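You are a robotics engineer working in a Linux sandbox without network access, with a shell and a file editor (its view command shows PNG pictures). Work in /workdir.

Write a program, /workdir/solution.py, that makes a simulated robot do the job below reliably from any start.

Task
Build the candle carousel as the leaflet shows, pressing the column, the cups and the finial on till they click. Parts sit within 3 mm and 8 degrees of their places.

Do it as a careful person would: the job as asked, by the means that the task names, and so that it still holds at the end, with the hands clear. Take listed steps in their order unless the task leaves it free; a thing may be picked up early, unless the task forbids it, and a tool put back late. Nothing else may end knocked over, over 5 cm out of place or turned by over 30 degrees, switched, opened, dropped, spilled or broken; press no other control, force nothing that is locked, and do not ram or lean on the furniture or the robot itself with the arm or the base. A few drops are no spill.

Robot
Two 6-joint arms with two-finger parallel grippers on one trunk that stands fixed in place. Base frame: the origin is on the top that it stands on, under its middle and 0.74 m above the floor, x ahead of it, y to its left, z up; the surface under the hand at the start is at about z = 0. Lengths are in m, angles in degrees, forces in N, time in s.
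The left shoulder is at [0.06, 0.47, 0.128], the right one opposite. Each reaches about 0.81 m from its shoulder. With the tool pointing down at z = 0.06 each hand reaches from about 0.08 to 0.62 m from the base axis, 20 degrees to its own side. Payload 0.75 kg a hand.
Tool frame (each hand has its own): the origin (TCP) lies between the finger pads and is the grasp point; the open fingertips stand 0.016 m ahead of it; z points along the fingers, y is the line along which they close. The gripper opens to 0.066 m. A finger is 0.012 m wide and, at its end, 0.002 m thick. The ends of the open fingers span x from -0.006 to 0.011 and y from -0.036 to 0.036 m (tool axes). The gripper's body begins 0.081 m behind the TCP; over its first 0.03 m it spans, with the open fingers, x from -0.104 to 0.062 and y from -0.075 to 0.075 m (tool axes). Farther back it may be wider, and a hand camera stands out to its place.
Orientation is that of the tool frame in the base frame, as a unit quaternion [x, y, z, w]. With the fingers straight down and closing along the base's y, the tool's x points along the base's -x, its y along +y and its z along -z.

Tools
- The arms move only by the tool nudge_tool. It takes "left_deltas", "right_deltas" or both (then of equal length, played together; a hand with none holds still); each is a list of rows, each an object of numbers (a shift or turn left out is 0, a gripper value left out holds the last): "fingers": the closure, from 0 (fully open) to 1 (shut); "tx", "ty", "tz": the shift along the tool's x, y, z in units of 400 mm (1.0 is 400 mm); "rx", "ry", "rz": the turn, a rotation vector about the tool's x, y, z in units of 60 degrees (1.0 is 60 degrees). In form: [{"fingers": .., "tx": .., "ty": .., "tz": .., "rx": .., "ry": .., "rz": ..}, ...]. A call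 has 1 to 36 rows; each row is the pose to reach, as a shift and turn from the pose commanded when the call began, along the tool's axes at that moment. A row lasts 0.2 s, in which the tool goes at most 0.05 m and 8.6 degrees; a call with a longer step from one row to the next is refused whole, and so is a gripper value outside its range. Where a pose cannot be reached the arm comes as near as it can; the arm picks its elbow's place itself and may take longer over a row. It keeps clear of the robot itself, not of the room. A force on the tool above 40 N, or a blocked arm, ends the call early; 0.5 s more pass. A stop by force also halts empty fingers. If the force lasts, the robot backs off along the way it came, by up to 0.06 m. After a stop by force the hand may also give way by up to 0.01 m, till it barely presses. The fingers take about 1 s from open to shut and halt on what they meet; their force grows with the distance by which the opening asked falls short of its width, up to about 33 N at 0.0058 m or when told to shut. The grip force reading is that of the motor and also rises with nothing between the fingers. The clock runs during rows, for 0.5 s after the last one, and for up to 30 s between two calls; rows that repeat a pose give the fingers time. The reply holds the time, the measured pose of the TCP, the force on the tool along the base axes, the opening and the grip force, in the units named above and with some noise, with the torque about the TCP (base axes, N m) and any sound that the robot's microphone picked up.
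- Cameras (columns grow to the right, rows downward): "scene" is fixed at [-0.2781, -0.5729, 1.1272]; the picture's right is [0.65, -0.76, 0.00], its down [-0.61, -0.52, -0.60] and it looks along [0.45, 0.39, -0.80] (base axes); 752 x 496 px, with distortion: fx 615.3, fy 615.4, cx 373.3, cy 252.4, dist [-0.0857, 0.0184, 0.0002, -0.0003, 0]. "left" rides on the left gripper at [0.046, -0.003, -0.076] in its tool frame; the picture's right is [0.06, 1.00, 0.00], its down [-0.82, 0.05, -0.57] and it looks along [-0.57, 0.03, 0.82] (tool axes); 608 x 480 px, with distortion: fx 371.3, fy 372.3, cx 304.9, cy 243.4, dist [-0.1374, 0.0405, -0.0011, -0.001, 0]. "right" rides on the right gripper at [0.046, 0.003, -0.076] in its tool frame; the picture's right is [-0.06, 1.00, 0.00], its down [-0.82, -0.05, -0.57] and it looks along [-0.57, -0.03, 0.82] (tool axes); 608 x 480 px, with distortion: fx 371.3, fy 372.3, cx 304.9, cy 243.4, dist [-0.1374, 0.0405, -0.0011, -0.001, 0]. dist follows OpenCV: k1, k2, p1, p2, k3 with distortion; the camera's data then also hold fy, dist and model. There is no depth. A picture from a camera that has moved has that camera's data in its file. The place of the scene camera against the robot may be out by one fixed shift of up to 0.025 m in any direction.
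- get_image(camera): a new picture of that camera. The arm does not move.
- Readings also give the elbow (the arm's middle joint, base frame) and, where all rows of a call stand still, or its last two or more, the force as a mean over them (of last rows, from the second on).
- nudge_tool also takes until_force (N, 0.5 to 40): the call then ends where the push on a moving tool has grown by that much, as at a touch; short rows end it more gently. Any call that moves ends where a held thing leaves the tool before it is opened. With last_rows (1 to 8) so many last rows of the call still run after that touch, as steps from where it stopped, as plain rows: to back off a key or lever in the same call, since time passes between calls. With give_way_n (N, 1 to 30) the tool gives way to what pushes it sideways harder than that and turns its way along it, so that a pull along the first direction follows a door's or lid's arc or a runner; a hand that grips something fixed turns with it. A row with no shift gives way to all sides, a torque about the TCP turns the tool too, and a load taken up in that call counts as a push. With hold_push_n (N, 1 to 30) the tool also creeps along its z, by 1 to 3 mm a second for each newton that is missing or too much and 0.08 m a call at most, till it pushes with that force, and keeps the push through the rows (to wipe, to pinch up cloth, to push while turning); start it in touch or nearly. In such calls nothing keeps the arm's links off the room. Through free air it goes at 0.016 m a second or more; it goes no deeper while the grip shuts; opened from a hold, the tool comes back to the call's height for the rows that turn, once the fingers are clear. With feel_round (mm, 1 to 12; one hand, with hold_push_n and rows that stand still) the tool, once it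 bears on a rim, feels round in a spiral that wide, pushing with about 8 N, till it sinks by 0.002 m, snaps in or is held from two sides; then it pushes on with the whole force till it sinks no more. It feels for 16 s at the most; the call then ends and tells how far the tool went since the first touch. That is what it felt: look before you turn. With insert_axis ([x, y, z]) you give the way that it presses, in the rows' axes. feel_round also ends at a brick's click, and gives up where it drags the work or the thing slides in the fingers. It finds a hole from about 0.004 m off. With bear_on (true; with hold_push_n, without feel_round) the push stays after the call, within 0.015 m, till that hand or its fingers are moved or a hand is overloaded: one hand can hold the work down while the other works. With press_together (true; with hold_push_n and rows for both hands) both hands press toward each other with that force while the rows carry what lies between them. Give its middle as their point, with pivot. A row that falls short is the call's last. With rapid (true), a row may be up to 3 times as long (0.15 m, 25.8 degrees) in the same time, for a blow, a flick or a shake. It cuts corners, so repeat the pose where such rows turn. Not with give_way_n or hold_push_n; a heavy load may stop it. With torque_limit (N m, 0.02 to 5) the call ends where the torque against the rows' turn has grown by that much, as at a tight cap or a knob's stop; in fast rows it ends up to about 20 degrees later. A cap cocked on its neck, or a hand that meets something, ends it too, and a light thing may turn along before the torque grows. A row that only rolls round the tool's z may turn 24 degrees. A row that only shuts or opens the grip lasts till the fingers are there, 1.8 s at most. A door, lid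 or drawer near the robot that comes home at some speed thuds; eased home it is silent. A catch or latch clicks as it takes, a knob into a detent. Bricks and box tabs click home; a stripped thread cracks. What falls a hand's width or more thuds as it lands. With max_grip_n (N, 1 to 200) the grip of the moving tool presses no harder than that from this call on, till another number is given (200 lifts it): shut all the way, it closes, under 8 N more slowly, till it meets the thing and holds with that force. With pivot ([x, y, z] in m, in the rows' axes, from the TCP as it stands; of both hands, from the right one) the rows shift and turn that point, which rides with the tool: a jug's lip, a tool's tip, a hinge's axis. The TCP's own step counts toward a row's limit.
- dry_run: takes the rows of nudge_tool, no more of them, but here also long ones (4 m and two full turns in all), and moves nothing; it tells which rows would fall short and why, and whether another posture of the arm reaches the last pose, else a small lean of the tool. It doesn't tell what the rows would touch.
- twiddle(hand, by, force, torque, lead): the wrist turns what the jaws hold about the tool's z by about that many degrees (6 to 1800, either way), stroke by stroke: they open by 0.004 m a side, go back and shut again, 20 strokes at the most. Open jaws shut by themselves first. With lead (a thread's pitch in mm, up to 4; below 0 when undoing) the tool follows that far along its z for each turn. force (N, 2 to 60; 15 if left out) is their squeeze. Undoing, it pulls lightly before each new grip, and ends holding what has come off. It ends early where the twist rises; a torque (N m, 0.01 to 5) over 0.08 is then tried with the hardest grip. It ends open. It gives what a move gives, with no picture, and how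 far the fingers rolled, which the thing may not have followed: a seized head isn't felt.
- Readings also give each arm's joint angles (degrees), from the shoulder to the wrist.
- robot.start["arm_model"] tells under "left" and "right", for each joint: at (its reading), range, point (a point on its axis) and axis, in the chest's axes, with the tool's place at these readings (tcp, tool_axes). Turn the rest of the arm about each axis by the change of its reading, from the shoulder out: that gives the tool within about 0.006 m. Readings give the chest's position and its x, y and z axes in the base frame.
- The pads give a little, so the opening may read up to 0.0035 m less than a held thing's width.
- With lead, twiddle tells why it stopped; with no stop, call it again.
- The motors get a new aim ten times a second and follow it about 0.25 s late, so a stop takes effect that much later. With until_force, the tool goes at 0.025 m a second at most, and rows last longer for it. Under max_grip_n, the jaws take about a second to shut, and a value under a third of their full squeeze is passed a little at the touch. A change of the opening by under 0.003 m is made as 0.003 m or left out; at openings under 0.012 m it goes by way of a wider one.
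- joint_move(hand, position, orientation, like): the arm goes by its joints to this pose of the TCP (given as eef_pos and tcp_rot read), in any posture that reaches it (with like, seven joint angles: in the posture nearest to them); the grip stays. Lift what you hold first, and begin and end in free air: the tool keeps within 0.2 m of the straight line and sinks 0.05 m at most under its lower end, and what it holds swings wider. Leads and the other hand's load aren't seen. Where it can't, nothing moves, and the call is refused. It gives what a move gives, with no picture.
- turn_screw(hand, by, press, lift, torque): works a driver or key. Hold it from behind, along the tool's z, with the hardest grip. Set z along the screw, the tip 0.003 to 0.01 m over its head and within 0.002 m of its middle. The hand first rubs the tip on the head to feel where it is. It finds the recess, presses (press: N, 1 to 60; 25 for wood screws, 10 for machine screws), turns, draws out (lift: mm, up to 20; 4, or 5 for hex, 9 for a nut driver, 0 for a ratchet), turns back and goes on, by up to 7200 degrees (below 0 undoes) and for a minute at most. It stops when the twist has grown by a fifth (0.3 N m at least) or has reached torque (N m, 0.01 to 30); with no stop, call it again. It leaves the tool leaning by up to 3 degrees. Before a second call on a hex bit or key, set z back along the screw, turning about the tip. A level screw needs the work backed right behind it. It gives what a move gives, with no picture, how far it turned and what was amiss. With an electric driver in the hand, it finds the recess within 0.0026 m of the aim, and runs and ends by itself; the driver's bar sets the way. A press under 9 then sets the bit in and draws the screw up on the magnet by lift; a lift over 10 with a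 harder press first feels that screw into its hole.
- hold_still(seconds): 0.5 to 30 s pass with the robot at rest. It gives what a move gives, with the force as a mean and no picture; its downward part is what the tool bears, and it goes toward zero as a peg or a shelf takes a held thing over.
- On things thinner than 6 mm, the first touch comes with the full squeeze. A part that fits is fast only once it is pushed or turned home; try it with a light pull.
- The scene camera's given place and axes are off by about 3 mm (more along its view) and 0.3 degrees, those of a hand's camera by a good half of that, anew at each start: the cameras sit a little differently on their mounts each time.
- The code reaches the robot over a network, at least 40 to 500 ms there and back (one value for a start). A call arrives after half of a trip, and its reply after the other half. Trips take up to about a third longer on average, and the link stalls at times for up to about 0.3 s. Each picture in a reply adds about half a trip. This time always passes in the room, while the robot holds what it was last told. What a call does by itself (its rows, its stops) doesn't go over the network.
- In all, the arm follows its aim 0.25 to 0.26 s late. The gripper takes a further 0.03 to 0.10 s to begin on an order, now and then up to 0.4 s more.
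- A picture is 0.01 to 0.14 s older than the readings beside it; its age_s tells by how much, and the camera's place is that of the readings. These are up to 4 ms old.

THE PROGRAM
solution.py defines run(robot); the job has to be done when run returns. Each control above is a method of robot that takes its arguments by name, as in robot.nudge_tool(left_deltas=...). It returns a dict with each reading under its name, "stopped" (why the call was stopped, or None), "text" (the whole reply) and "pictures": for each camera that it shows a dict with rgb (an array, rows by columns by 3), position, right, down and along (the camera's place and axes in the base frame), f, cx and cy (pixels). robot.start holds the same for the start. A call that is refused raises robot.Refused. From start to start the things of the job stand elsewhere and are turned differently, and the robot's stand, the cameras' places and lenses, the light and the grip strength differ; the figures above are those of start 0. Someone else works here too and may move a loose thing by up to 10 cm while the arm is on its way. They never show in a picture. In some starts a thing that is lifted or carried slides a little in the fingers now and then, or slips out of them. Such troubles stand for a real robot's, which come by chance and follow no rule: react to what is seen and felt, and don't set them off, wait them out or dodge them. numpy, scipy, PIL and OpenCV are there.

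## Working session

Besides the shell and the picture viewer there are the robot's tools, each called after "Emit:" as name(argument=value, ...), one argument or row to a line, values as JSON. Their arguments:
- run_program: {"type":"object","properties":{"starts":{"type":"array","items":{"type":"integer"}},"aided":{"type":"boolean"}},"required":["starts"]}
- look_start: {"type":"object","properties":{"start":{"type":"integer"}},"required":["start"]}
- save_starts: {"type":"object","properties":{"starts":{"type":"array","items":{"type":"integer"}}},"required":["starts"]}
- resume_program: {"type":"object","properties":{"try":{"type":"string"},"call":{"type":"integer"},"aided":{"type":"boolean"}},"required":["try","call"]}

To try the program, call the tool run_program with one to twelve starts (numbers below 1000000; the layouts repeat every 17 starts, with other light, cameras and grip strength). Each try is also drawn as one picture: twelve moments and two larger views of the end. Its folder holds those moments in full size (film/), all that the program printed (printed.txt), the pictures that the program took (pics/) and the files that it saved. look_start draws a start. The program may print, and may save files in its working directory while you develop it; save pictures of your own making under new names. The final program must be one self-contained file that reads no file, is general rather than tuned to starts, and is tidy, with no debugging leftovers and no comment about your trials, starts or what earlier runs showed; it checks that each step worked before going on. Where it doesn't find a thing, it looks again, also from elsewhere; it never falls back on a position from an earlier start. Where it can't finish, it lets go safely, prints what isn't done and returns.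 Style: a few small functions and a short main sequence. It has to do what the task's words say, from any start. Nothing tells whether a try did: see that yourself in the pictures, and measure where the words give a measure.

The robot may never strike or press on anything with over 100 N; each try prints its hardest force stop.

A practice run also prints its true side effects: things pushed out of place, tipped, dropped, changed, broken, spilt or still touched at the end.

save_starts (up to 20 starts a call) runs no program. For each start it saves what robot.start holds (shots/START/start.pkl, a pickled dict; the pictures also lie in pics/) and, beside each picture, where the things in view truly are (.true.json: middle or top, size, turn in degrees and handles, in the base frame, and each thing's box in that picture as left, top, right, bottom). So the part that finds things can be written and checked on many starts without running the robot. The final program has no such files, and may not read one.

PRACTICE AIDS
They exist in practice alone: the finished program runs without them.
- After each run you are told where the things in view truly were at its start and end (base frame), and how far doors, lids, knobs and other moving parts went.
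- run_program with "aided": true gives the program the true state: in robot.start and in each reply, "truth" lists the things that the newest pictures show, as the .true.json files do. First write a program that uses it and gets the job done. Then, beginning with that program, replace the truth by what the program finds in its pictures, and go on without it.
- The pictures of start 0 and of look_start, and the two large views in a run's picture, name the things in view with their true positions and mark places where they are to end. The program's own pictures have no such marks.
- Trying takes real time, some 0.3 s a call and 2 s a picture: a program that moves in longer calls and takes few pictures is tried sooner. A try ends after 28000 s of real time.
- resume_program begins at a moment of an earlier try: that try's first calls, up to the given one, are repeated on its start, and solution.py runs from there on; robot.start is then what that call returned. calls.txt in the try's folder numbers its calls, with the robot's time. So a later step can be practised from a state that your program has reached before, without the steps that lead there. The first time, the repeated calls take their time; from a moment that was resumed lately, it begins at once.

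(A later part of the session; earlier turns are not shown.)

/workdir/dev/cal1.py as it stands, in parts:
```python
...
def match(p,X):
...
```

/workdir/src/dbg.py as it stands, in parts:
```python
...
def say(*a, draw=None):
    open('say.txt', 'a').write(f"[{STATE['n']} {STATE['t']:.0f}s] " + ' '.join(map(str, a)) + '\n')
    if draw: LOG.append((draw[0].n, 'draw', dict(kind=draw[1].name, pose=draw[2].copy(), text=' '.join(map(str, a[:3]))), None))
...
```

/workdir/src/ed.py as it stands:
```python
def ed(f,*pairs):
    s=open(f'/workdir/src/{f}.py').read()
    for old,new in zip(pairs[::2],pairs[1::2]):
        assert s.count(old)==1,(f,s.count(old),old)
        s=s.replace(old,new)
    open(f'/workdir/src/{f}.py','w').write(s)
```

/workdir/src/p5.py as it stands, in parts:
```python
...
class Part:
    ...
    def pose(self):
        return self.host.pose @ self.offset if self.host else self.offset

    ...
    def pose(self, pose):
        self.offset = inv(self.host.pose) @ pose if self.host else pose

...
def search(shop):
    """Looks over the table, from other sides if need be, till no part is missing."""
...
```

```bash
cd /workdir/src; python - <<'E'
from ed import ed
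ed('dbg',"'left joints', 'right joints')","'left joints', 'right joints', 'stops so far')")
E
cat > /workdir/sy <<'E'
#!/usr/bin/env python3
"""sy run from to [exclude-regex] [include-regex]"""
import sys,re,glob
f=sorted(glob.glob(f'/workdir/runs/{sys.argv[1]}*'))[0]+'/say.txt'; a,b=int(sys.argv[2]),int(sys.argv[3])
ex='stops so far.*N\'\\]$|checkpoint'+('|'+sys.argv[4] if len(sys.argv)>4 and sys.argv[4] else '')
for l in open(f):
    m=re.match(r'\[(\d+) \d+s\] (.*)',l)
    if not m: print(l.rstrip()[:160]); continue
    if a<=int(m[1])<=b and (not re.search(ex,m[2]) or 'heard' in l or 'stopped' in l) and (len(sys.argv)<6 or re.search(sys.argv[5],m[2])):
        t=re.sub(r'\s+',' ',m[2]).replace('[ ','[').replace(' ]',']').replace('NOTE nudge_tool ','').replace('. ',' ').replace('.]',']')
        t=re.sub(r'(\d\d\d|\d\d)\.\d+',r'\1',t); t=re.sub(r'; the commanded pose.*|\(the readings.*','',t)
        print(m[1],t[:150])
E
chmod +x /workdir/sy; cd /workdir; ./sy 020_start340 1590 1660 "examine|host star"; echo; ./sy 020_start355 1217 1430 "examine (ca|va)|host|refit"
```

```text
1590  down 27 2 [-1.6 1.8 0.2] [1.7, -3.5, 1.9]
1591  down 30 2 [-1.4 0.8 -0.9] [2.2, -4.2, 2.7]
1592  down 32 2 [-1.3 0.8 -1] [1.7, -3.9, 5.5]
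1593  down 35 2 [-1.5 0.9 -1] [2.8, -4.6, 5.1]
1593 touch vane True [0.1 0] 5.1
1598 host hub 0.80 0.36 [0.1 -0.4 0.2] [334 -35 187] t0.3@98 y52 1
1598 MOVE finial left from [493 95 20] t82@103 y103 to [334 -35 221] t0.3@98 y52 True lean -60
1601 refit finial 1.00 0.99 [0.8 -2 0.7] [494 93 21] t84@103 y102
1604 refit finial 1.00 0.99 [-0.3 -0.2 0.3] [493 92 21] t84@103 y99
1610 grasp err [-0.1 0.8 -0.1] [-3.9, 3.4, 0.5] [34 35 78 21 50 -54]
1613 hold finial 0.99 0.48 1 open 0.02 [-1.6 0.1 -0.8] [0 -0.1 0]
1613 to [334 -35 221] t0.3@98 y52 True
1616 hold finial 0.93 0.47 1 open 0.02 [0.2 0.2 -0.2] [-0 0.2 -0]
1616 host hub 0.82 0.40 [-0.2 0.2 0.3] [334 -35 187] t0.2@85 y52 1
1619 hold finial 0.92 0.48 1 open 0.02 [-0.2 0.2 0.2] [-0.1 -0 -0.1]
1619 host hub 0.85 0.21 [-0.2 -0.3 -0.3] [333 -35 187] t0.5@37 y52 1
1621 hover [0 0] [-0.8 -0.5 17] [50 12 85 52 40 114]
1622  down 2.5 0 [-0.8 -1 16] [0.5, -1.2, 0.7]
1623  down 5.0 0 [-0.4 -0.6 14] [1.1, -1.4, 0.7]
1624  down 7.5 0 [-1.4 0.1 11] [0.2, -0.5, 0.1]
1625  down 7.5 0 [-0.7 0.6 10] [0.0, 0.7, 0.1]
1626  down 7.5 0 [-0.6 0.6 10] [-0.7, 1.3, 0.0]
1627  down 7.5 0 [1.5 -0.3 11] [0.5, -1.0, 1.3]
1628  down 7.5 0 [0.9 0.3 10] [-0.1, -0.2, -0.1]
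1629  down 10 0 [0.4 -0 8.8] [0.4, -1.0, 1.7]
1630  down 12 0 [-0.2 -0.1 7.8] [0.6, 0.0, 1.2]
1631  down 15 0 [-0.4 0.3 5.4] [0.1, 0.3, 1.4]
1632  down 17 0 [-0.5 -0.2 3.2] [0.2, -1.7, 1.5]
1633  down 20 0 [-0.5 0.7 0.6] [-0.9, -0.3, 1.0]
1634  down 22 0 [-0.3 -0.2 -0.7] [0.1, -0.1, 2.2]
1635  down 22 4 [-0.3 -0 -1] [0.3, -0.7, 8.7]
1636  down 25 4 [-0.4 -0.2 -1.1] [0.8, 0.3, 8.8]
1637  down 25 9 [-0.2 -0.3 -1.2] [0.5, -0.1, 13]
1638  down 25 13 [-0.1 0.4 -1.6] [-1.4, 0.9, 17]
1639 ['heard: snap', 'stops so far: 4, the hardest at 41 N']
1639  down 25 18 [-0.2 0.4 -2.8] [0.6, 0.4, 19]
1639 touch finial True [-0.4 0.3] 19
1651 host hub 0.86 0.77 [-0.4 -0.3 0.4] [333 -35 187] t2.3@27 y52 1

1217 hold finial 0.88 0.67 1 open 0.0203 [-0.2 -0.1 0.8] [-0.3 -0 0.3]
1217 hover [0 0] [-0.8 -0.3 17] [55 25 55 28 69 -45]
1218  down 2.5 0 [0.1 0.7 14] [3.5, 5.3, 1.5]
1219  down 5.0 0 [0.1 0.3 9.4] [3.8, 6.5, 1.9]
1220  down 7.5 0 [-0.5 -0.5 5.5] [3.7, 5.8, 1.9]
1221  down 10 0 [-0.9 -0.4 5.5] [1.9, 3.5, 0.9]
1222  down 12 0 [-1.5 -0.4 5.3] [4.1, 5.9, 4.1]
1223  down 15 0 [-1.4 -0 5.4] [3.5, 5.4, 5.3]
1224  down 17 0 [-1.4 0.1 5.4] [4.3, 4.4, 5.8]
1225  down 17 4 [-1.2 -0.2 5.4] [1.3, 2.9, 8.9]
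1226  down 17 9 [-1 -0.2 5.3] [1.8, 2.0, 12]
1227  down 17 13 [-3.9 -1 2.2] [-2.2, -0.9, 12]
1228  down 20 13 [-3.9 -1 2.1] [-0.2, -1.0, 13]
1229  down 22 13 [-3.8 -0.8 2.1] [0.6, 1.8, 16]
1230  down 22 18 [-3.4 -1.1 1.5] [0.1, 1.5, 19]
1231  down 22 22 [-2.3 -3.4 -13] [1.1, 0.2, 16]
1231 touch finial False [-0.5 -0.5] 16
1234 hold finial 0.14 0.75 20 open 0.0166 [0.3 -0.1 8.2] [0 -22 -0]
1234 SETBACK the right arm does not reach that far
1244 examine finial 0.28 0.91 [6.6 -1.8 0.7] 1.7
1247 hold finial 0.21 0.97 20 open 0.0166 [-0.3 -0.1 -0.9] [0.1 1.5 -0]
1247 to [483 -233 12] t0.0@0 y0.0 False
1250 hold finial 0.18 0.86 20 open 0.0166 [-16 0 -2.3] [-0.1 -28 0.1]
1251  down 2.5 0 [2.3 0.6 16] [0.0, 0.1, 0.7]
1252  down 5.0 0 [0.1 -0.7 12] [1.5, 0.0, 1.9]
1253  down 7.5 0 [-0.5 -0.4 9.8] [-0.1, -1.3, -0.5]
1254  down 10 0 [-0.9 -0.7 7.5] [0.2, 0.4, 1.0]
1255  down 12 0 [-0.2 -0.4 4.4] [-0.4, -0.6, 1.2]
1256  down 15 0 [-0.2 0.1 2.4] [0.6, -0.4, 1.0]
1257  down 17 0 [0.4 0.5 0.2] [0.5, 0.2, 1.6]
1258  down 20 0 [0.9 1 -1.8] [0.0, 0.9, 1.5]
1259  down 22 0 [0.5 0.7 -4.2] [0.9, 0.7, 1.9]
1260  down 25 0 [0.1 1 -6.9] [0.5, 0.7, 0.6]
1261  down 27 0 [-0.1 0.7 -9.2] [0.1, 0.8, 1.9]
1266 MOVE finial right from [480 -233 11] t0.7@18 y18 to [321 50 221] t1.7@43 y2.6 True lean 45
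1275 grasp err [-0.5 -0.1 0.3] [-1.1, -1.5, 1.7] [43 21 110 -63 39 104]
1278 hold finial 0.99 0.66 1 open 0.0203 [-0.6 0 0.7] [-0.3 -1.9 0.3]
1278 to [321 50 221] t1.7@43 y2.6 True
1280 hold finial 1.00 0.67 1 open 0.0203 [0 -0 -0.1] [-0.2 -0.2 0.2]
1283 hold finial 0.95 0.66 1 open 0.0203 [0 -0 0] [-0.2 0.3 0.2]
1285 hover [0 0] [-0.9 0.4 18] [66 17 67 -9.9 52 15]
1286  down 2.5 0 [-0.6 1.1 13] [2.2, 4.5, 2.0]
1287  down 5.0 0 [0.5 -0.5 12] [2.4, 3.9, 1.7]
1288  down 7.5 0 [0.5 -0.3 9.6] [1.1, 3.3, 2.0]
1289  down 10 0 [-0.5 0.2 9] [3.0, 3.7, 1.1]
1290  down 12 0 [-0.8 0 5.6] [1.1, 3.9, 1.6]
1291  down 15 0 [-0.4 0.6 5.7] [2.0, 4.1, 4.2]
1292  down 17 0 [0 1.1 5.7] [1.7, 3.7, 4.8]
1293  down 17 4 [-0.1 1.1 5.6] [0.6, 1.6, 8.9]
1294  down 17 9 [-0.2 0.8 5.6] [2.4, 3.5, 12]
1295  down 17 13 [-3.5 0.8 2] [-0.8, -0.5, 11]
1296  down 20 13 [-3.3 1 2] [0.0, 1.7, 14]
1297  down 22 13 [-3.4 1 2] [0.0, 2.7, 15]
1298  down 22 18 [-3.2 0.9 1.8] [-0.6, 0.5, 20]
1299  down 22 22 [-1.4 -3.5 -13] [-2.1, -2.7, 17]
1299 touch finial False [-0.8 0] 17
1302 hold finial 0.29 0.72 20 open 0.0169 [-2.4 0.3 -0.6] [-0.4 -0.8 0.4]
1303 hover [1 0] [-0.9 0.7 18] [68 18 66 -14 55 18]
1304  down 2.5 0 [-0.6 1.7 16] [1.4, 4.2, 1.7]
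1305  down 5.0 0 [-0.1 0.9 14] [0.4, 3.2, 1.6]
1306  down 7.5 0 [-0.3 -0.3 10] [1.0, 2.5, 0.4]
1307  down 10 0 [0.2 -0.4 7] [2.9, 5.6, 1.3]
1308  down 12 0 [0.4 -0.6 4.6] [2.0, 5.4, 3.0]
1309  down 15 0 [0.3 -0.5 1.4] [2.7, 5.1, 2.5]
1310  down 17 0 [0.6 -0.7 -1.4] [2.3, 4.4, 2.2]
1311  down 20 0 [0.8 -0.3 -1.9] [1.3, 4.0, 1.6]
1312  down 22 0 [0.8 -0.6 -4.8] [1.9, 4.7, 3.3]
1313  down 25 0 [1 -0.5 -4.8] [1.7, 5.0, 4.1]
1314  down 27 0 [0.3 -1 -5.5] [1.6, 3.9, 2.6]
1315  down 30 0 [0.5 -1 -5.8] [0.9, 3.5, 4.8]
1316  down 30 4 [-0.2 -1.2 -6.2] [0.9, 2.6, 7.8]
1317  down 30 9 [-1.3 -1.6 -7.1] [0.0, 0.2, 10]
1318  down 30 13 [-1.4 -3.3 -10] [-1.0, 1.1, 14]
1318 touch finial False [0.4 -0.6] 14
1321 hold finial 0.20 0.72 20 open 0.0169 [-0.3 -0 0.7] [0.1 -0.2 -0.1]
1322 hover [0.5 1] [0.1 0.2 17] [67 18 66 -14 55 18]
1323  down 2.5 0 [0.5 1.1 17] [1.9, 3.3, 1.7]
1324  down 5.0 0 [0.4 0.6 16] [1.4, 3.5, 1.6]
1325  down 7.5 0 [0 0.7 11] [1.5, 4.7, 1.5]
1326  down 7.5 0 [-0 0.6 10] [2.1, 4.6, 1.6]
1327  down 10 0 [0.6 -1.1 7.9] [2.2, 4.3, 2.0]
1328  down 10 0 [0.3 0.1 7] [2.2, 4.7, 1.9]
1329  down 12 0 [-0.2 -0.3 3.5] [2.4, 4.7, 0.6]
1330  down 15 0 [0.1 0 2.7] [1.8, 4.2, 2.4]
1331  down 17 0 [-0.2 -0.5 -2.4] [1.8, 4.1, 1.6]
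1332  down 20 0 [-0.1 -0.3 -5.1] [2.2, 5.4, 2.7]
1333  down 22 0 [-0.2 0.2 -5.1] [1.8, 4.8, 2.5]
1334  down 25 0 [-1.1 0.4 -5.3] [1.7, 4.0, 3.8]
1335  down 27 0 [-1.1 0.4 -5.3] [1.2, 4.1, 3.8]
1336  down 27 4 [-0.7 -0.4 -5.9] [0.9, 3.3, 6.4]
1337  down 30 4 [-1.7 -0.9 -6.5] [1.7, 3.7, 8.1]
1338  down 30 9 [-1.9 -1.4 -6.9] [0.5, 0.6, 10]
1339  down 30 13 [-1.9 -2 -7.4] [0.7, 1.7, 13]
1340  down 30 18 [-2.2 -3.2 -9.9] [-0.7, -0.1, 17]
1340 touch finial False [0.3 0.1] 17
1341 SETBACK the finial does not go into its seat
1353 examine finial 0.33 0.99 [-0.9 0.7 -0] 5.3
1355 hold finial 0.47 0.73 20 open 0.0168 [-15 -0.2 -1.9] [-0.3 -31 0.4]
1355 to [297 -237 12] t0.0@0 y0.0 False
1358 hold finial 0.77 0.34 11 open 0.0168 [1.2 -0.1 -4.7] [-0.3 -7.9 0.1]
1359  down 2.5 0 [-1.9 -0.1 11] [0.0, -0.5, 1.5]
1360  down 5.0 0 [-0.3 1.5 10] [-0.2, 0.5, 1.1]
1361  down 7.5 0 [0.9 0.6 9.1] [-1.1, 0.2, 1.7]
1362  down 10 0 [0.1 -0.3 5.7] [-1.3, -1.1, 1.0]
1363  down 12 0 [-1.3 0.5 2.3] [-0.6, 0.2, 0.5]
1364  down 12 0 [-0.5 -0.2 1.9] [-0.3, -0.6, 1.6]
1365  down 15 0 [-0.1 -0.1 1.6] [-1.7, -1.2, 4.7]
1366  down 17 0 [1.2 0.8 1.7] [-3.0, -2.5, 11]
1371 MOVE finial right from [301 -236 11] t0.7@8 y8.2 to [321 50 221] t2.3@69 y0.7 True lean 45
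1381 grasp err [0.5 0.5 -0] [-0.6, 0.3, -0.1] [65 0.3 143 -78 37 124]
1384 hold finial 0.98 0.68 1 open 0.0199 [0.9 -0.1 1.5] [-0 -0.7 0]
1384 to [321 50 221] t2.3@69 y0.7 True
1386 hold finial 0.80 0.68 1 open 0.0199 [-0.1 -0 0.5] [-0.1 -0.4 0.1]
1389 hold finial 0.92 0.68 1 open 0.0199 [0 -0.1 -0.3] [0.1 0.4 -0.1]
1392 hover [0 0] [-0.3 0.3 18] [62 17 67 5.5 52 -8.2]
1393  down 2.5 0 [-0.6 0.7 16] [1.2, 4.1, 1.2]
1394  down 5.0 0 [-0.7 0.1 12] [3.1, 3.9, 1.2]
1395  down 7.5 0 [-0 -0.5 7.8] [1.4, 4.0, 2.4]
1396  down 10 0 [0.5 -0.3 6.2] [2.2, 4.4, 2.5]
1397  down 12 0 [0.9 0.1 5.2] [2.3, 4.6, 1.9]
1398  down 15 0 [1.3 -0.1 1.8] [3.3, 4.3, 2.0]
1399  down 17 0 [1.3 -0.1 -0.8] [1.5, 6.1, 2.8]
1400  down 20 0 [1.5 -0.1 -0.9] [4.0, 6.4, 3.8]
1401  down 22 0 [1.6 -0 -0.9] [2.1, 5.0, 4.9]
1402  down 25 0 [1.7 0.1 -0.9] [2.2, 4.2, 5.3]
1403  down 25 4 [1.4 0.2 -1] [2.3, 2.4, 8.7]
1404  down 25 9 [1.2 -0.1 -1.1] [2.1, 4.9, 11]
1405 ['heard: snap']
1405  down 25 13 [1.2 -0.9 -2.2] [1.9, 4.6, 14]
1405 touch finial True [0.5 -0.3] 14
```

```bash
cd /workdir; ./sy 020_start345 1467 1513 "host"; ./sy 020_start348 1273 1400 "host|down|examine (ca|va)"
```

```text
1467 hover [0 0] [-0.6 0.2 18] [39 23 72 62 80 89]
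1468  down 2.5 0 [-0.6 0.2 18] [-0.6, 0.5, -0.1]
1469  down 5.0 0 [-0.7 0.3 17] [0.9, -0.6, 1.7]
1470  down 7.5 0 [0.3 -0.1 13] [1.8, -0.3, 0.7]
1471  down 10 0 [0 0.3 11] [1.4, -1.2, 1.6]
1472  down 12 0 [0.3 0.1 9.9] [1.3, -1.4, 0.7]
1473  down 15 0 [-0.2 0.5 6.1] [0.0, -0.6, 1.0]
1474  down 17 0 [0.2 0.1 5.1] [0.4, -0.3, 1.8]
1475  down 20 0 [0.1 0.1 2.6] [0.7, -0.8, 0.4]
1476  down 22 0 [-0 0.4 0.3] [-0.3, -0.1, 1.4]
1477  down 25 0 [-0.4 -0.3 -0.4] [0.9, 0.3, 2.7]
1478  down 25 4 [-0.5 -0.8 -0.6] [3.6, -1.4, 10]
1479  down 25 9 [-0.4 -0.6 -0.8] [2.1, -1.3, 13]
1480  down 25 13 [-0.2 -0.1 -0.8] [2.4, -2.1, 16]
1481  down 25 18 [-0.1 1 -8.2] [0.9, -1.2, 17]
1482  down 27 18 [-0.3 0.2 -9] [2.7, -3.7, 18]
1483  down 30 18 [0.2 -0.2 -9.5] [4.3, -5.6, 21]
1483 touch finial False [-0.2 0.5] 21
1486 hold finial 0.77 0.51 11 open 0.0191 [6.8 -0.1 -3] [0.6 1.5 1.1]
1494 hover [0 -1] [-0.6 1 18] [39 24 70 63 82 89]
1495  down 2.5 0 [0.2 0.3 17] [1.1, -0.3, 0.7]
1496  down 5.0 0 [-0.4 0.8 14] [1.2, -0.8, 1.9]
1497  down 7.5 0 [0.3 -0.2 11] [-2.1, 1.1, -0.3]
1498  down 10 0 [0.2 -0.2 10] [0.9, -0.2, 0.9]
1499  down 12 0 [-0.6 0.5 6.9] [1.2, -0.2, 0.7]
1500  down 15 0 [-0.4 0.4 5.4] [0.3, -0.5, 0.8]
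1501  down 17 0 [-0.9 0.6 3.3] [0.7, -0.4, 1.6]
1502  down 20 0 [-0.7 0.6 0.8] [1.3, -0.3, 1.2]
1503  down 22 0 [-0.7 0.3 0] [-0.2, -0.7, 2.1]
1504  down 25 0 [-0.7 -0.1 0] [0.6, -0.1, 3.1]
1505  down 25 4 [-0.9 -0.7 -0.3] [2.7, -3.2, 10]
1506  down 25 9 [-0.9 -0.7 -0.6] [2.0, -2.9, 12]
1507  down 25 13 [-0.7 -0.8 -0.7] [1.7, -3.1, 16]
1508  down 25 18 [-0.5 -1 -1] [3.7, -2.5, 22]
1509  down 25 22 [-0.5 -0.9 -1.2] [0.3, -3.5, 25]
1510  down 25 27 [-0.4 -1 -1.4] [3.0, -5.4, 31]
1511  down 25 31 [-0.4 -1 -1.4] [1.1, -5.3, 33]
1512  down 25 35 [-0.6 -1.1 -1.4] [2.1, -5.5, 38]
1512 touch finial False [-0.6 0.5] 38
1273 hold finial 0.93 0.49 1 open 0.0202 [0.1 0.3 -0.4] [-0.4 -0 -0.4]
1273 hover [0 0] [0.2 0.2 19] [76 23 62 -45 82 -102]
1288 touch finial False [1 0.3] 16
1291 hold finial 0.77 0.58 1 open 0.0181 [8.5 0.1 -3] [0.1 5.5 0.1]
1294 hover [-0.5 0] [0.3 -0.4 18] [74 22 63 -38 80 -105]
1314 touch finial False [0.3 0.4] 36
1317 hold finial 1.00 0.59 1 open 0.0166 [3.1 0.1 -5.8] [0.1 1.9 0.1]
1318 hover [-0.5 -1.5] [-0.6 0 19] [74 23 61 -37 82 -104]
1334 touch finial False [0.8 -0.1] 36
1335 SETBACK the finial does not go into its seat
1348 examine finial 0.24 0.90 [-0.2 -0.7 -1.4] 1.3
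1351 hold finial 0.96 0.67 1 open 0.0163 [4.5 0 0.6] [-0 2.6 -0]
1351 to [454 167 21] t82@43 y42 False
1355 hold finial 0.99 0.67 1 open 0.0162 [0 0 -0.3] [-0 0.2 -0]
1373 refit finial 0.61 0.99 [3.3 3.4 -0.5] [458 171 20] t85@38 y41
1373 MOVE finial left from [458 171 20] t85@38 y38 to [327 6.5 221] t2.9@164 y5.8 True lean -60
1376 refit finial 0.93 0.99 [3.9 1.6 6.9] [462 172 27] t98@44 y-141
1379 refit finial 0.97 0.99 [-0.3 -0.6 1.2] [461 172 28] t106@44 y-137
1384 grasp err [-0.7 0.7 -0.4] [4.9, -1.4, 0.5] [19 51 57 41 95 -121]
1387 hold finial 0.99 0.51 1 open 0.02 [0.9 0 0.6] [-0 -0.8 -0]
1387 to [327 6.5 221] t2.9@164 y5.8 True
1390 hold finial 0.99 0.52 1 open 0.02 [-0.3 0 0.3] [0.1 -0.6 0.1]
1393 hold finial 0.98 0.52 1 open 0.02 [-0.2 -0 0.3] [0.1 -0.2 0.2]
1395 hover [0 0] [-0.5 -0.5 18] [76 8.3 94 -64 51 -96]
```

```bash
cd /workdir; for s in 340 345 348 351 354 355; do echo == $s; ./sy 020_start$s 0 3000 "" "SETBACK|touch .* False" | grep -v finial | cut -c1-75 | paste -sd'|'; done
```

```text
== 340
236 touch cup False [-0.4 -0.4] 34|306 SETBACK the right arm was stopped: stopped in row 2 (right hand): the f|346 touch cup False [0.9 1.1] 37|371 SETBACK the right arm was stopped: stopped in row 2 (right hand): the f|445 touch cup False [0.2 0.2] 38|462 touch cup False [-0 0.3] 38|488 SETBACK a cup is not where it was|587 SETBACK the right arm was stopped: stopped in row 2 (right hand): the f|630 touch cup False [0.3 0.3] 34|693 touch cup False [-0.2 0.2] 37|714 SETBACK the right arm was stopped: stopped in row 2 (right hand): the f|960 touch candle False [1.8 -0.4] 6.0|1158 touch vane False [-0.2 -0.2] 7.1|1171 touch vane False [0.3 -0.2] 6.1|1190 touch vane False [0.8 -0.7] 1.6|1208 touch vane False [0.4 1.8] 2.4|1220 touch vane False [-0.1 0.2] 7.0|1237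 touch vane False [-0.7 0.7] 6.3|1238 SETBACK the vane does not go into its seat|1267 touch vane False [-0.4 0.1] -0.3|1283 touch vane False [-0.3 0.4] 4.5|1303 touch vane False [-0.5 0] 0.4|1320 touch vane False [0.4 0.4] 3.5|1334 touch vane False [-0.1 -0.2] 4.1|1351 touch vane False [-0.1 0.4] 4.7|1352 SETBACK the vane does not go into its seat|1385 touch vane False [-0.2 0.5] 4.9|1441 touch vane False [0.4 -0.5] -1.1|1460 touch vane False [-0.1 0.3] 9.1|1476 touch vane False [0.5 0.2] 8.9
== 345
147 touch column False [-0.2 0.6] 22|168 touch column False [-0.3 -0.5] 17|187 touch column False [-1.1 -1.2] 0.8|188 SETBACK the column does not go into its seat|230 touch column False [-0.2 0.6] 11|330 touch cup False [0.6 -0.1] 37|333 SETBACK the right arm does not reach that far|511 touch cup False [2.9 1.7] 35|532 touch cup False [0.1 0.6] 36|549 touch cup False [0.4 0.9] 34|550 SETBACK the cup does not go into its seat|592 touch cup False [-0.5 1.6] 37|658 touch cup False [0.3 0.4] 36|979 touch vane False [-0.5 -0.2] -0.8|996 touch vane False [-0.9 0.8] 5.4|1011 touch vane False [-0.9 0.4] 8.0|1022 touch vane False [-0.4 0] 9.2|1123 touch vane False [-0.1 1.2] 6.5|1138 touch vane False [-0.4 0.4] 5.1|1151 touch vane False [-0.2 -0.3] 4.0|1162 touch vane False [0.1 -0.3] 6.5|1179 touch vane False [-0.7 0.5] 9.4|1191 touch vane False [-0.4 -0.4] 7.2|1192 SETBACK the vane does not go into its seat|1225 touch vane False [0.9 -0.9] 7.3|1239 touch vane False [-0.3 1] 5.6|1298 touch vane False [0.5 1] 5.5|1320 touch vane False [-0.4 0.6] 4.8|1421 touch vane False [-0.4 0.3] 2.6
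== 348
448 touch candle False [0.5 1] 10|463 touch candle False [0.9 1.1] 10|478 touch candle False [0.1 1.7] 10|494 touch candle False [0.5 0.4] 6.8|511 touch candle False [0.5 0.6] 8.8|528 touch candle False [0.1 0.8] 9.9|529 SETBACK the candle does not go into its seat|557 touch candle False [-0.4 0.1] 6.7|570 touch candle False [0.6 0.7] 8.7|585 touch candle False [0.8 0.4] 7.3|598 touch candle False [0.1 0.8] 9.3|617 touch candle False [0.2 1.2] 8.3|811 SETBACK a hub is not where it was|906 touch vane False [0.7 -0.2] 8.1|922 touch vane False [1.6 0.1] 5.1|935 touch vane False [-0.1 -0.2] 8.6|948 touch vane False [0.3 0] 7.6|959 touch vane False [-0.2 -0] 4.1|1069 touch vane False [0.1 -1.3] 6.3|1126 touch vane False [1.3 -0.3] 7.7|1186 touch vane False [-0.2 0.1] 4.1|1617 SETBACK the hub is not where it was|1760 SETBACK a vane is not where it was|1884 SETBACK no hub is to be seen|2015 SETBACK no hub is to be seen|2141 SETBACK no hub is to be seen|2269 SETBACK no hub is to be seen
== 351
198 SETBACK the cup is not in the hand|226 SETBACK the right arm does not reach that far|247 SETBACK the right arm does not reach that far|256 SETBACK the right arm has no free way|256 SETBACK the right arm has no free way|256 SETBACK the right arm has no free way|256 SETBACK the right arm has no free way|256 SETBACK the right arm has no free way
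== 354
106 SETBACK a column is not where it was|123 SETBACK no hand can bring a column to its seat|252 SETBACK the right arm was stopped: stopped in row 6 (right hand): the h|395 SETBACK a cup is not where it was|774 touch vane False [-0.6 0.2] 7.9|789 touch vane False [-0.5 0.1] 3.8|986 touch vane False [0.7 -1.1] 0.0
== 355
431 touch cup False [-0.1 -0.3] 34|547 SETBACK no candle is to be seen|858 touch vane False [-0.5 -0.1] 5.3|874 touch vane False [-0.7 0.3] 6.3|890 touch vane False [0.3 0.4] 4.0|904 touch vane False [-0.8 0.2] 1.9|920 touch vane False [-0.5 0.3] 7.3|933 touch vane False [-0.3 0.2] 2.2|934 SETBACK the vane does not go into its seat|1234 SETBACK the right arm does not reach that far
```

```bash
cd /workdir; ./sy 020_start351 120 256 "examine|host|down" | head -30
```

```text
120 hold column 0.96 0.10 1 open 0.0178 [0.2 0.1 -0.3] [0 -0.2 0.1]
120 hover [0 0] [0.4 0.3 24] [38 44 62 66 93 69]
137 ['heard: snap']
137 touch column True [-0.2 -0] 17
142 detour 2.002314292634335 20 27
142 MOVE finial left from [490 74 22] t83@-154 y-154 to [492 155 21] t82@153 y152 False lean -68
145 refit finial 1.00 0.99 [0.3 0.1 -0.4] [491 74 22] t84@-154 y-154
148 refit finial 0.99 0.99 [0.5 0.3 -0.8] [491 74 21] t85@-154 y-150
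151 grasp err [-0.3 -0.7 -1.5] [0.8, -1.0, 0.7] [49 48 52 -17 74 79]
154 hold finial 0.99 0.55 1 open 0.0203 [0.7 -0 -1] [0.4 -0 0.9]
154 to [492 155 21] t82@153 y152 False
157 hold finial 1.00 0.53 1 open 0.0203 [0.2 -0.1 -0.4] [0.4 0.2 0.9]
170 refit finial 1.00 0.99 [0.2 -0.8 0.5] [492 154 21] t84@152 y154
170 MOVE cup right from [214 -352 17] t68@179 y178 to [413 4.7 33] t0.0@-72 y-0.4 True lean 45
176 refit cup 0.69 0.77 [-0.2 -4 -2] [213 -356 15] t69@-179 y-178
178 ["right hand out of reach, approached as far as the arm can: row 2 (row 2: the arm would meet the robot's body; short by 0.005 m and 0.0 degrees)"]
179 refit cup 0.59 0.76 [0.3 -0.3 -1.4] [214 -357 14] t68@-179 y-178
180 ["right hand out of reach, approached as far as the arm can: row 1 (row 1: the arm would meet the robot's body; short by 0.004 m and 1.0 degrees)"]
181 ["right hand out of reach, approached as far as the arm can: row 1 (row 1: the arm would meet the robot's body; short by 0.005 m and 1.0 degrees)"]
188 ["right hand out of reach, approached as far as the arm can: row 2 (row 2: the arm would meet the robot's body; short by 0.012 m and 0.0 degrees)"]
196 grasp err [-0.5 1.4 -23] [0.5, -0.8, -0.2] [77 -24 155 -30 59 -93]
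198 SETBACK the cup is not in the hand
207 ['right hand out of reach, approached as far as the arm can: row 1 (row 1: the arm is stretched; short by 0.004 m and 6.0 degrees)']
208 ['right hand out of reach, approached as far as the arm can: row 1 (row 1: the arm is stretched; short by 0.009 m and 3.0 degrees)']
216 ['right hand out of reach, approached as far as the arm can: row 1 (row 1: joint 6 at its end (1 is at the shoulder); short by 0.007 m and 2.0 degrees
219 search [0.2 -0.4 0] 0 ['cup'] []
220 ['right hand out of reach, approached as far as the arm can: row 11 (row 11: joint 6 at its end (1 is at the shoulder); short by 0.007 m and 4.0 degre
221 ['right hand out of reach, approached as far as the arm can: row 1 (row 1: joint 6 at its end (1 is at the shoulder); short by 0.014 m and 6.0 degrees
222 search [0.2 -0.4 0] 3 [] ['[214 -351 19] t67@179 y179']
222 MOVE cup right from [214 -351 19] t67@179 y179 to [413 5.8 34] t0.1@-89 y-0.3 True lean 45
```

```bash
cd /workdir; cat > ins <<'E'
#!/usr/bin/env python3
"""ins run kind [from to]: one line per insertion attempt"""
import sys,re,glob
for d in sorted(glob.glob(f'/workdir/runs/{sys.argv[1]}*')):
  kind=sys.argv[2]; a,b=(int(sys.argv[3]),int(sys.argv[4])) if len(sys.argv)>4 else (0,1e9); cur=None; print('==',d[-12:])
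  for l in open(d+'/say.txt'):
    m=re.match(r'\[(\d+) \d+s\] (.*)',l)
    if not m: continue
    n,t=int(m[1]),m[2]; nums=lambda s:[float(x) for x in re.findall(r'-?\d+\.?\d*',s)]
    if t.startswith('MOVE'): w=t.split(); cur=w[1]; mv=f"{w[2][0]}{w[-1]}"
    if t.startswith('hold'): hold=t.split()[2]+'/'+t.split()[3]
    if t.startswith('host'): host=' '.join(t.split('[')[0].split()[-2:])
    if t.startswith('hover'): tr=[]; n0=n; spot=nums(t)[:2]
    if t.startswith('  down') and 'tr' in dir(): v=nums(t); tr.append((v[4],v[7],v[2],v[3]))
    if (t.startswith('touch') or 'passed its limit' in t and 'SETBACK' in t) and cur==kind and a<=n<=b:
        hi=[x for x in tr if x[1]>4.5] or tr[-1:]
        pick=[hi[0],hi[len(hi)//2],hi[-1]]
        print(n0,mv,'hold',hold,'host',host,'spot',spot,(t.split()[2] if t.startswith('touch') else 'STOP')[:4],' '.join(f"z{z:.1f}:{f:.0f}N({x:.1f},{y:.1f})" for z,f,x,y in pick))
E
chmod +x ins; ./ins 020 cup
```

```text
== 020_start340
217 l30 hold 0.64/0.57 host 0.81 0.30 spot [0.0, 0.0] Fals z7.1:7N(-0.4,-0.5) z4.2:18N(-0.1,0.1) z-0.4:34N(1.2,0.5)
247 l30 hold 0.59/0.63 host 0.81 0.30 spot [0.5, 0.5] True z2.0:6N(2.1,1.1) z2.0:11N(2.1,1.1) z-0.8:18N(1.9,0.9)
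289 r15 hold 0.95/0.64 host 0.73 0.24 spot [0.0, 0.0] STOP z8.8:7N(0.5,0.3) z8.7:25N(0.6,0.6) z8.5:34N(0.6,0.5)
328 r15 hold 0.76/0.54 host 0.77 0.22 spot [0.0, 0.0] Fals z8.8:5N(0.9,1.1) z8.8:23N(1.0,0.8) z8.3:37N(1.2,0.1)
357 r15 hold 0.94/0.60 host 0.77 0.22 spot [-0.5, -0.5] STOP z8.8:10N(-1.1,0.8) z8.9:21N(-1.0,0.7) z8.9:33N(-0.9,0.5)
394 r15 hold 0.97/0.63 host 0.69 0.21 spot [0.0, 0.0] True z7.5:5N(-0.1,-0.3) z4.9:14N(-1.0,-1.8) z0.4:18N(-1.0,-1.7)
431 r0 hold 0.89/0.62 host 0.58 0.28 spot [0.0, 0.0] Fals z8.2:9N(0.2,0.1) z5.6:19N(0.5,0.3) z4.8:38N(0.8,0.3)
449 r0 hold 0.84/0.60 host 0.58 0.28 spot [-0.5, -0.5] Fals z7.9:10N(-0.0,0.3) z8.0:22N(0.1,0.3) z8.0:39N(0.2,0.1)
468 r0 hold 0.88/0.60 host 0.58 0.28 spot [1.0, -1.0] True z6.8:5N(-0.7,-1.7) z4.6:15N(-0.9,-2.1) z0.6:17N(-0.7,-2.3)
568 r0 hold 0.94/0.64 host 0.78 0.11 spot [0.0, 0.0] STOP z6.3:5N(0.0,0.6) z4.1:18N(0.1,1.1) z4.1:33N(0.3,1.0)
612 r0 hold 0.93/0.64 host 0.85 0.02 spot [0.0, 0.0] Fals z8.2:5N(-0.4,-0.6) z8.3:18N(0.5,0.4) z8.4:34N(0.8,0.3)
634 r0 hold 0.94/0.64 host 0.85 0.02 spot [-0.5, -0.5] True z8.3:10N(0.5,-0.5) z4.2:14N(1.4,-2.6) z0.3:19N(1.4,-2.6)
679 r0 hold 0.87/0.63 host 0.85 0.19 spot [0.0, 0.0] Fals z8.8:9N(-0.5,0.1) z7.1:19N(0.4,0.6) z5.8:37N(0.8,0.6)
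698 r0 hold 0.83/0.61 host 0.85 0.19 spot [0.5, -0.5] STOP z8.2:8N(0.6,0.2) z8.2:18N(0.8,0.2) z8.2:32N(1.0,0.1)
735 r0 hold 0.81/0.59 host 0.66 0.29 spot [0.0, 0.0] True z5.9:6N(0.7,-0.5) z4.1:14N(0.8,-0.2) z-0.1:18N(0.7,0.3)
== 020_start345
314 r30 hold 0.62/0.61 host 0.75 0.20 spot [0.0, 0.0] Fals z7.9:7N(0.6,-0.1) z1.2:26N(3.3,-7.3) z1.2:38N(3.4,-7.1)
364 r30 hold 0.75/0.64 host 0.86 0.04 spot [0.0, 0.0] True z6.0:5N(-0.7,0.4) z2.0:16N(-0.8,0.4) z0.6:32N(-0.8,0.4)
411 r15 hold 0.92/0.65 host 0.74 0.18 spot [0.0, 0.0] True z5.4:6N(0.2,1.8) z3.9:14N(0.4,2.4) z-2.1:16N(-1.2,0.3)
452 l0 hold 0.81/0.65 host 0.54 0.05 spot [0.0, 0.0] True z5.7:8N(0.0,-0.9) z2.5:15N(0.3,-0.6) z-2.9:19N(0.2,-0.5)
491 r0 hold 0.94/0.64 host 0.62 0.05 spot [0.0, 0.0] Fals z8.1:5N(1.1,1.5) z3.9:19N(5.1,0.6) z0.4:35N(9.1,-0.9)
515 r0 hold 0.88/0.38 host 0.62 0.05 spot [0.0, 0.0] Fals z7.0:9N(0.7,1.4) z7.0:23N(0.7,1.5) z6.9:37N(0.8,1.4)
535 r0 hold 1.00/0.54 host 0.62 0.05 spot [0.0, -1.0] Fals z7.7:8N(0.2,0.4) z7.5:21N(0.5,0.9) z7.0:34N(1.5,1.0)
575 r0 hold 1.00/0.53 host 0.70 0.13 spot [0.0, 0.0] Fals z8.9:5N(-0.5,1.6) z8.9:21N(-0.4,1.6) z8.7:37N(-0.2,1.7)
597 r0 hold 1.00/0.41 host 0.70 0.13 spot [0.0, -0.5] True z7.5:6N(-0.4,0.2) z5.7:12N(0.4,0.5) z2.1:12N(0.2,0.4)
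639 r0 hold 0.90/0.63 host 0.68 0.34 spot [0.0, 0.0] Fals z8.4:5N(-0.3,0.4) z-0.1:17N(2.7,-2.9) z-1.0:36N(3.0,-3.3)
669 r0 hold 0.79/0.46 host 0.68 0.34 spot [-0.5, -0.5] True z9.0:5N(-1.1,-1.0) z7.1:14N(-1.1,-0.9) z3.3:20N(-1.4,-0.8)
== 020_start348
250 l30 hold 0.64/0.61 host 0.87 0.17 spot [0.0, 0.0] True z7.0:6N(0.0,-0.2) z5.0:14N(1.1,-0.5) z1.4:22N(1.1,-0.4)
288 r30 hold 0.62/0.56 host 0.72 0.12 spot [0.0, 0.0] True z7.1:5N(0.9,0.3) z6.2:10N(1.0,-0.1) z1.5:18N(1.4,-0.4)
329 r15 hold 0.94/0.66 host 0.70 0.22 spot [0.0, 0.0] True z7.7:6N(-1.4,0.6) z4.1:13N(1.0,0.1) z-0.0:18N(1.5,0.6)
369 r0 hold 0.67/0.45 host 0.69 0.17 spot [0.0, 0.0] True z5.1:5N(-0.5,0.0) z2.7:15N(-0.3,-0.1) z-0.8:17N(0.4,-0.6)
404 r0 hold 0.75/0.59 host 0.55 0.19 spot [0.0, 0.0] True z4.3:6N(-1.0,-0.2) z2.2:13N(-0.6,-0.4) z-2.2:18N(-0.8,-0.1)
== 020_start351
== 020_start354
295 r30 hold 0.60/0.56 host 0.86 0.19 spot [0.0, 0.0] True z8.2:5N(-0.7,-0.1) z5.5:14N(-0.9,1.3) z2.1:21N(-0.8,1.4)
335 r15 hold 0.94/0.66 host 0.76 0.44 spot [0.0, 0.0] True z6.3:9N(-0.1,-0.6) z4.7:15N(-0.1,-0.3) z1.0:15N(0.0,-0.7)
374 l15 hold 0.91/0.65 host 0.62 0.25 spot [0.0, 0.0] True z6.0:8N(0.5,0.8) z4.9:15N(0.3,0.9) z0.5:19N(-0.0,1.0)
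431 r0 hold 0.81/0.63 host 0.68 0.40 spot [0.0, 0.0] True z6.4:7N(-1.1,0.8) z2.5:15N(-0.9,4.2) z-2.3:24N(-1.3,1.3)
474 r0 hold 0.83/0.66 host 0.57 0.20 spot [0.0, 0.0] True z5.7:6N(0.1,1.0) z4.0:13N(0.3,1.5) z-1.8:14N(0.1,1.6)
== 020_start355
281 r30 hold 0.73/0.58 host 0.77 0.18 spot [0.0, 0.0] True z5.9:6N(0.6,2.2) z3.0:14N(2.3,2.5) z-2.4:20N(2.1,2.6)
321 r30 hold 0.79/0.71 host 0.73 0.26 spot [0.0, 0.0] True z5.5:5N(1.6,0.8) z3.0:14N(1.7,1.4) z-2.7:20N(1.8,0.6)
376 l15 hold 0.95/0.64 host 0.65 0.27 spot [0.0, 0.0] True z6.8:6N(1.1,-0.6) z4.5:15N(1.5,-0.9) z0.5:22N(1.7,-1.1)
416 r0 hold 0.87/0.67 host 0.78 0.05 spot [0.0, 0.0] Fals z7.1:5N(-0.1,-0.3) z1.2:20N(-3.4,-2.0) z0.8:34N(-3.9,-1.9)
436 r0 hold 0.79/0.52 host 0.78 0.05 spot [0.5, 1.0] True z4.5:5N(1.7,-0.2) z3.2:11N(1.4,-0.3) z-1.5:16N(1.6,-0.4)
477 r0 hold 0.76/0.65 host 0.96 0.08 spot [0.0, 0.0] True z5.1:8N(1.3,0.4) z-0.4:18N(1.0,-0.3) z-3.2:32N(1.1,0.8)
```

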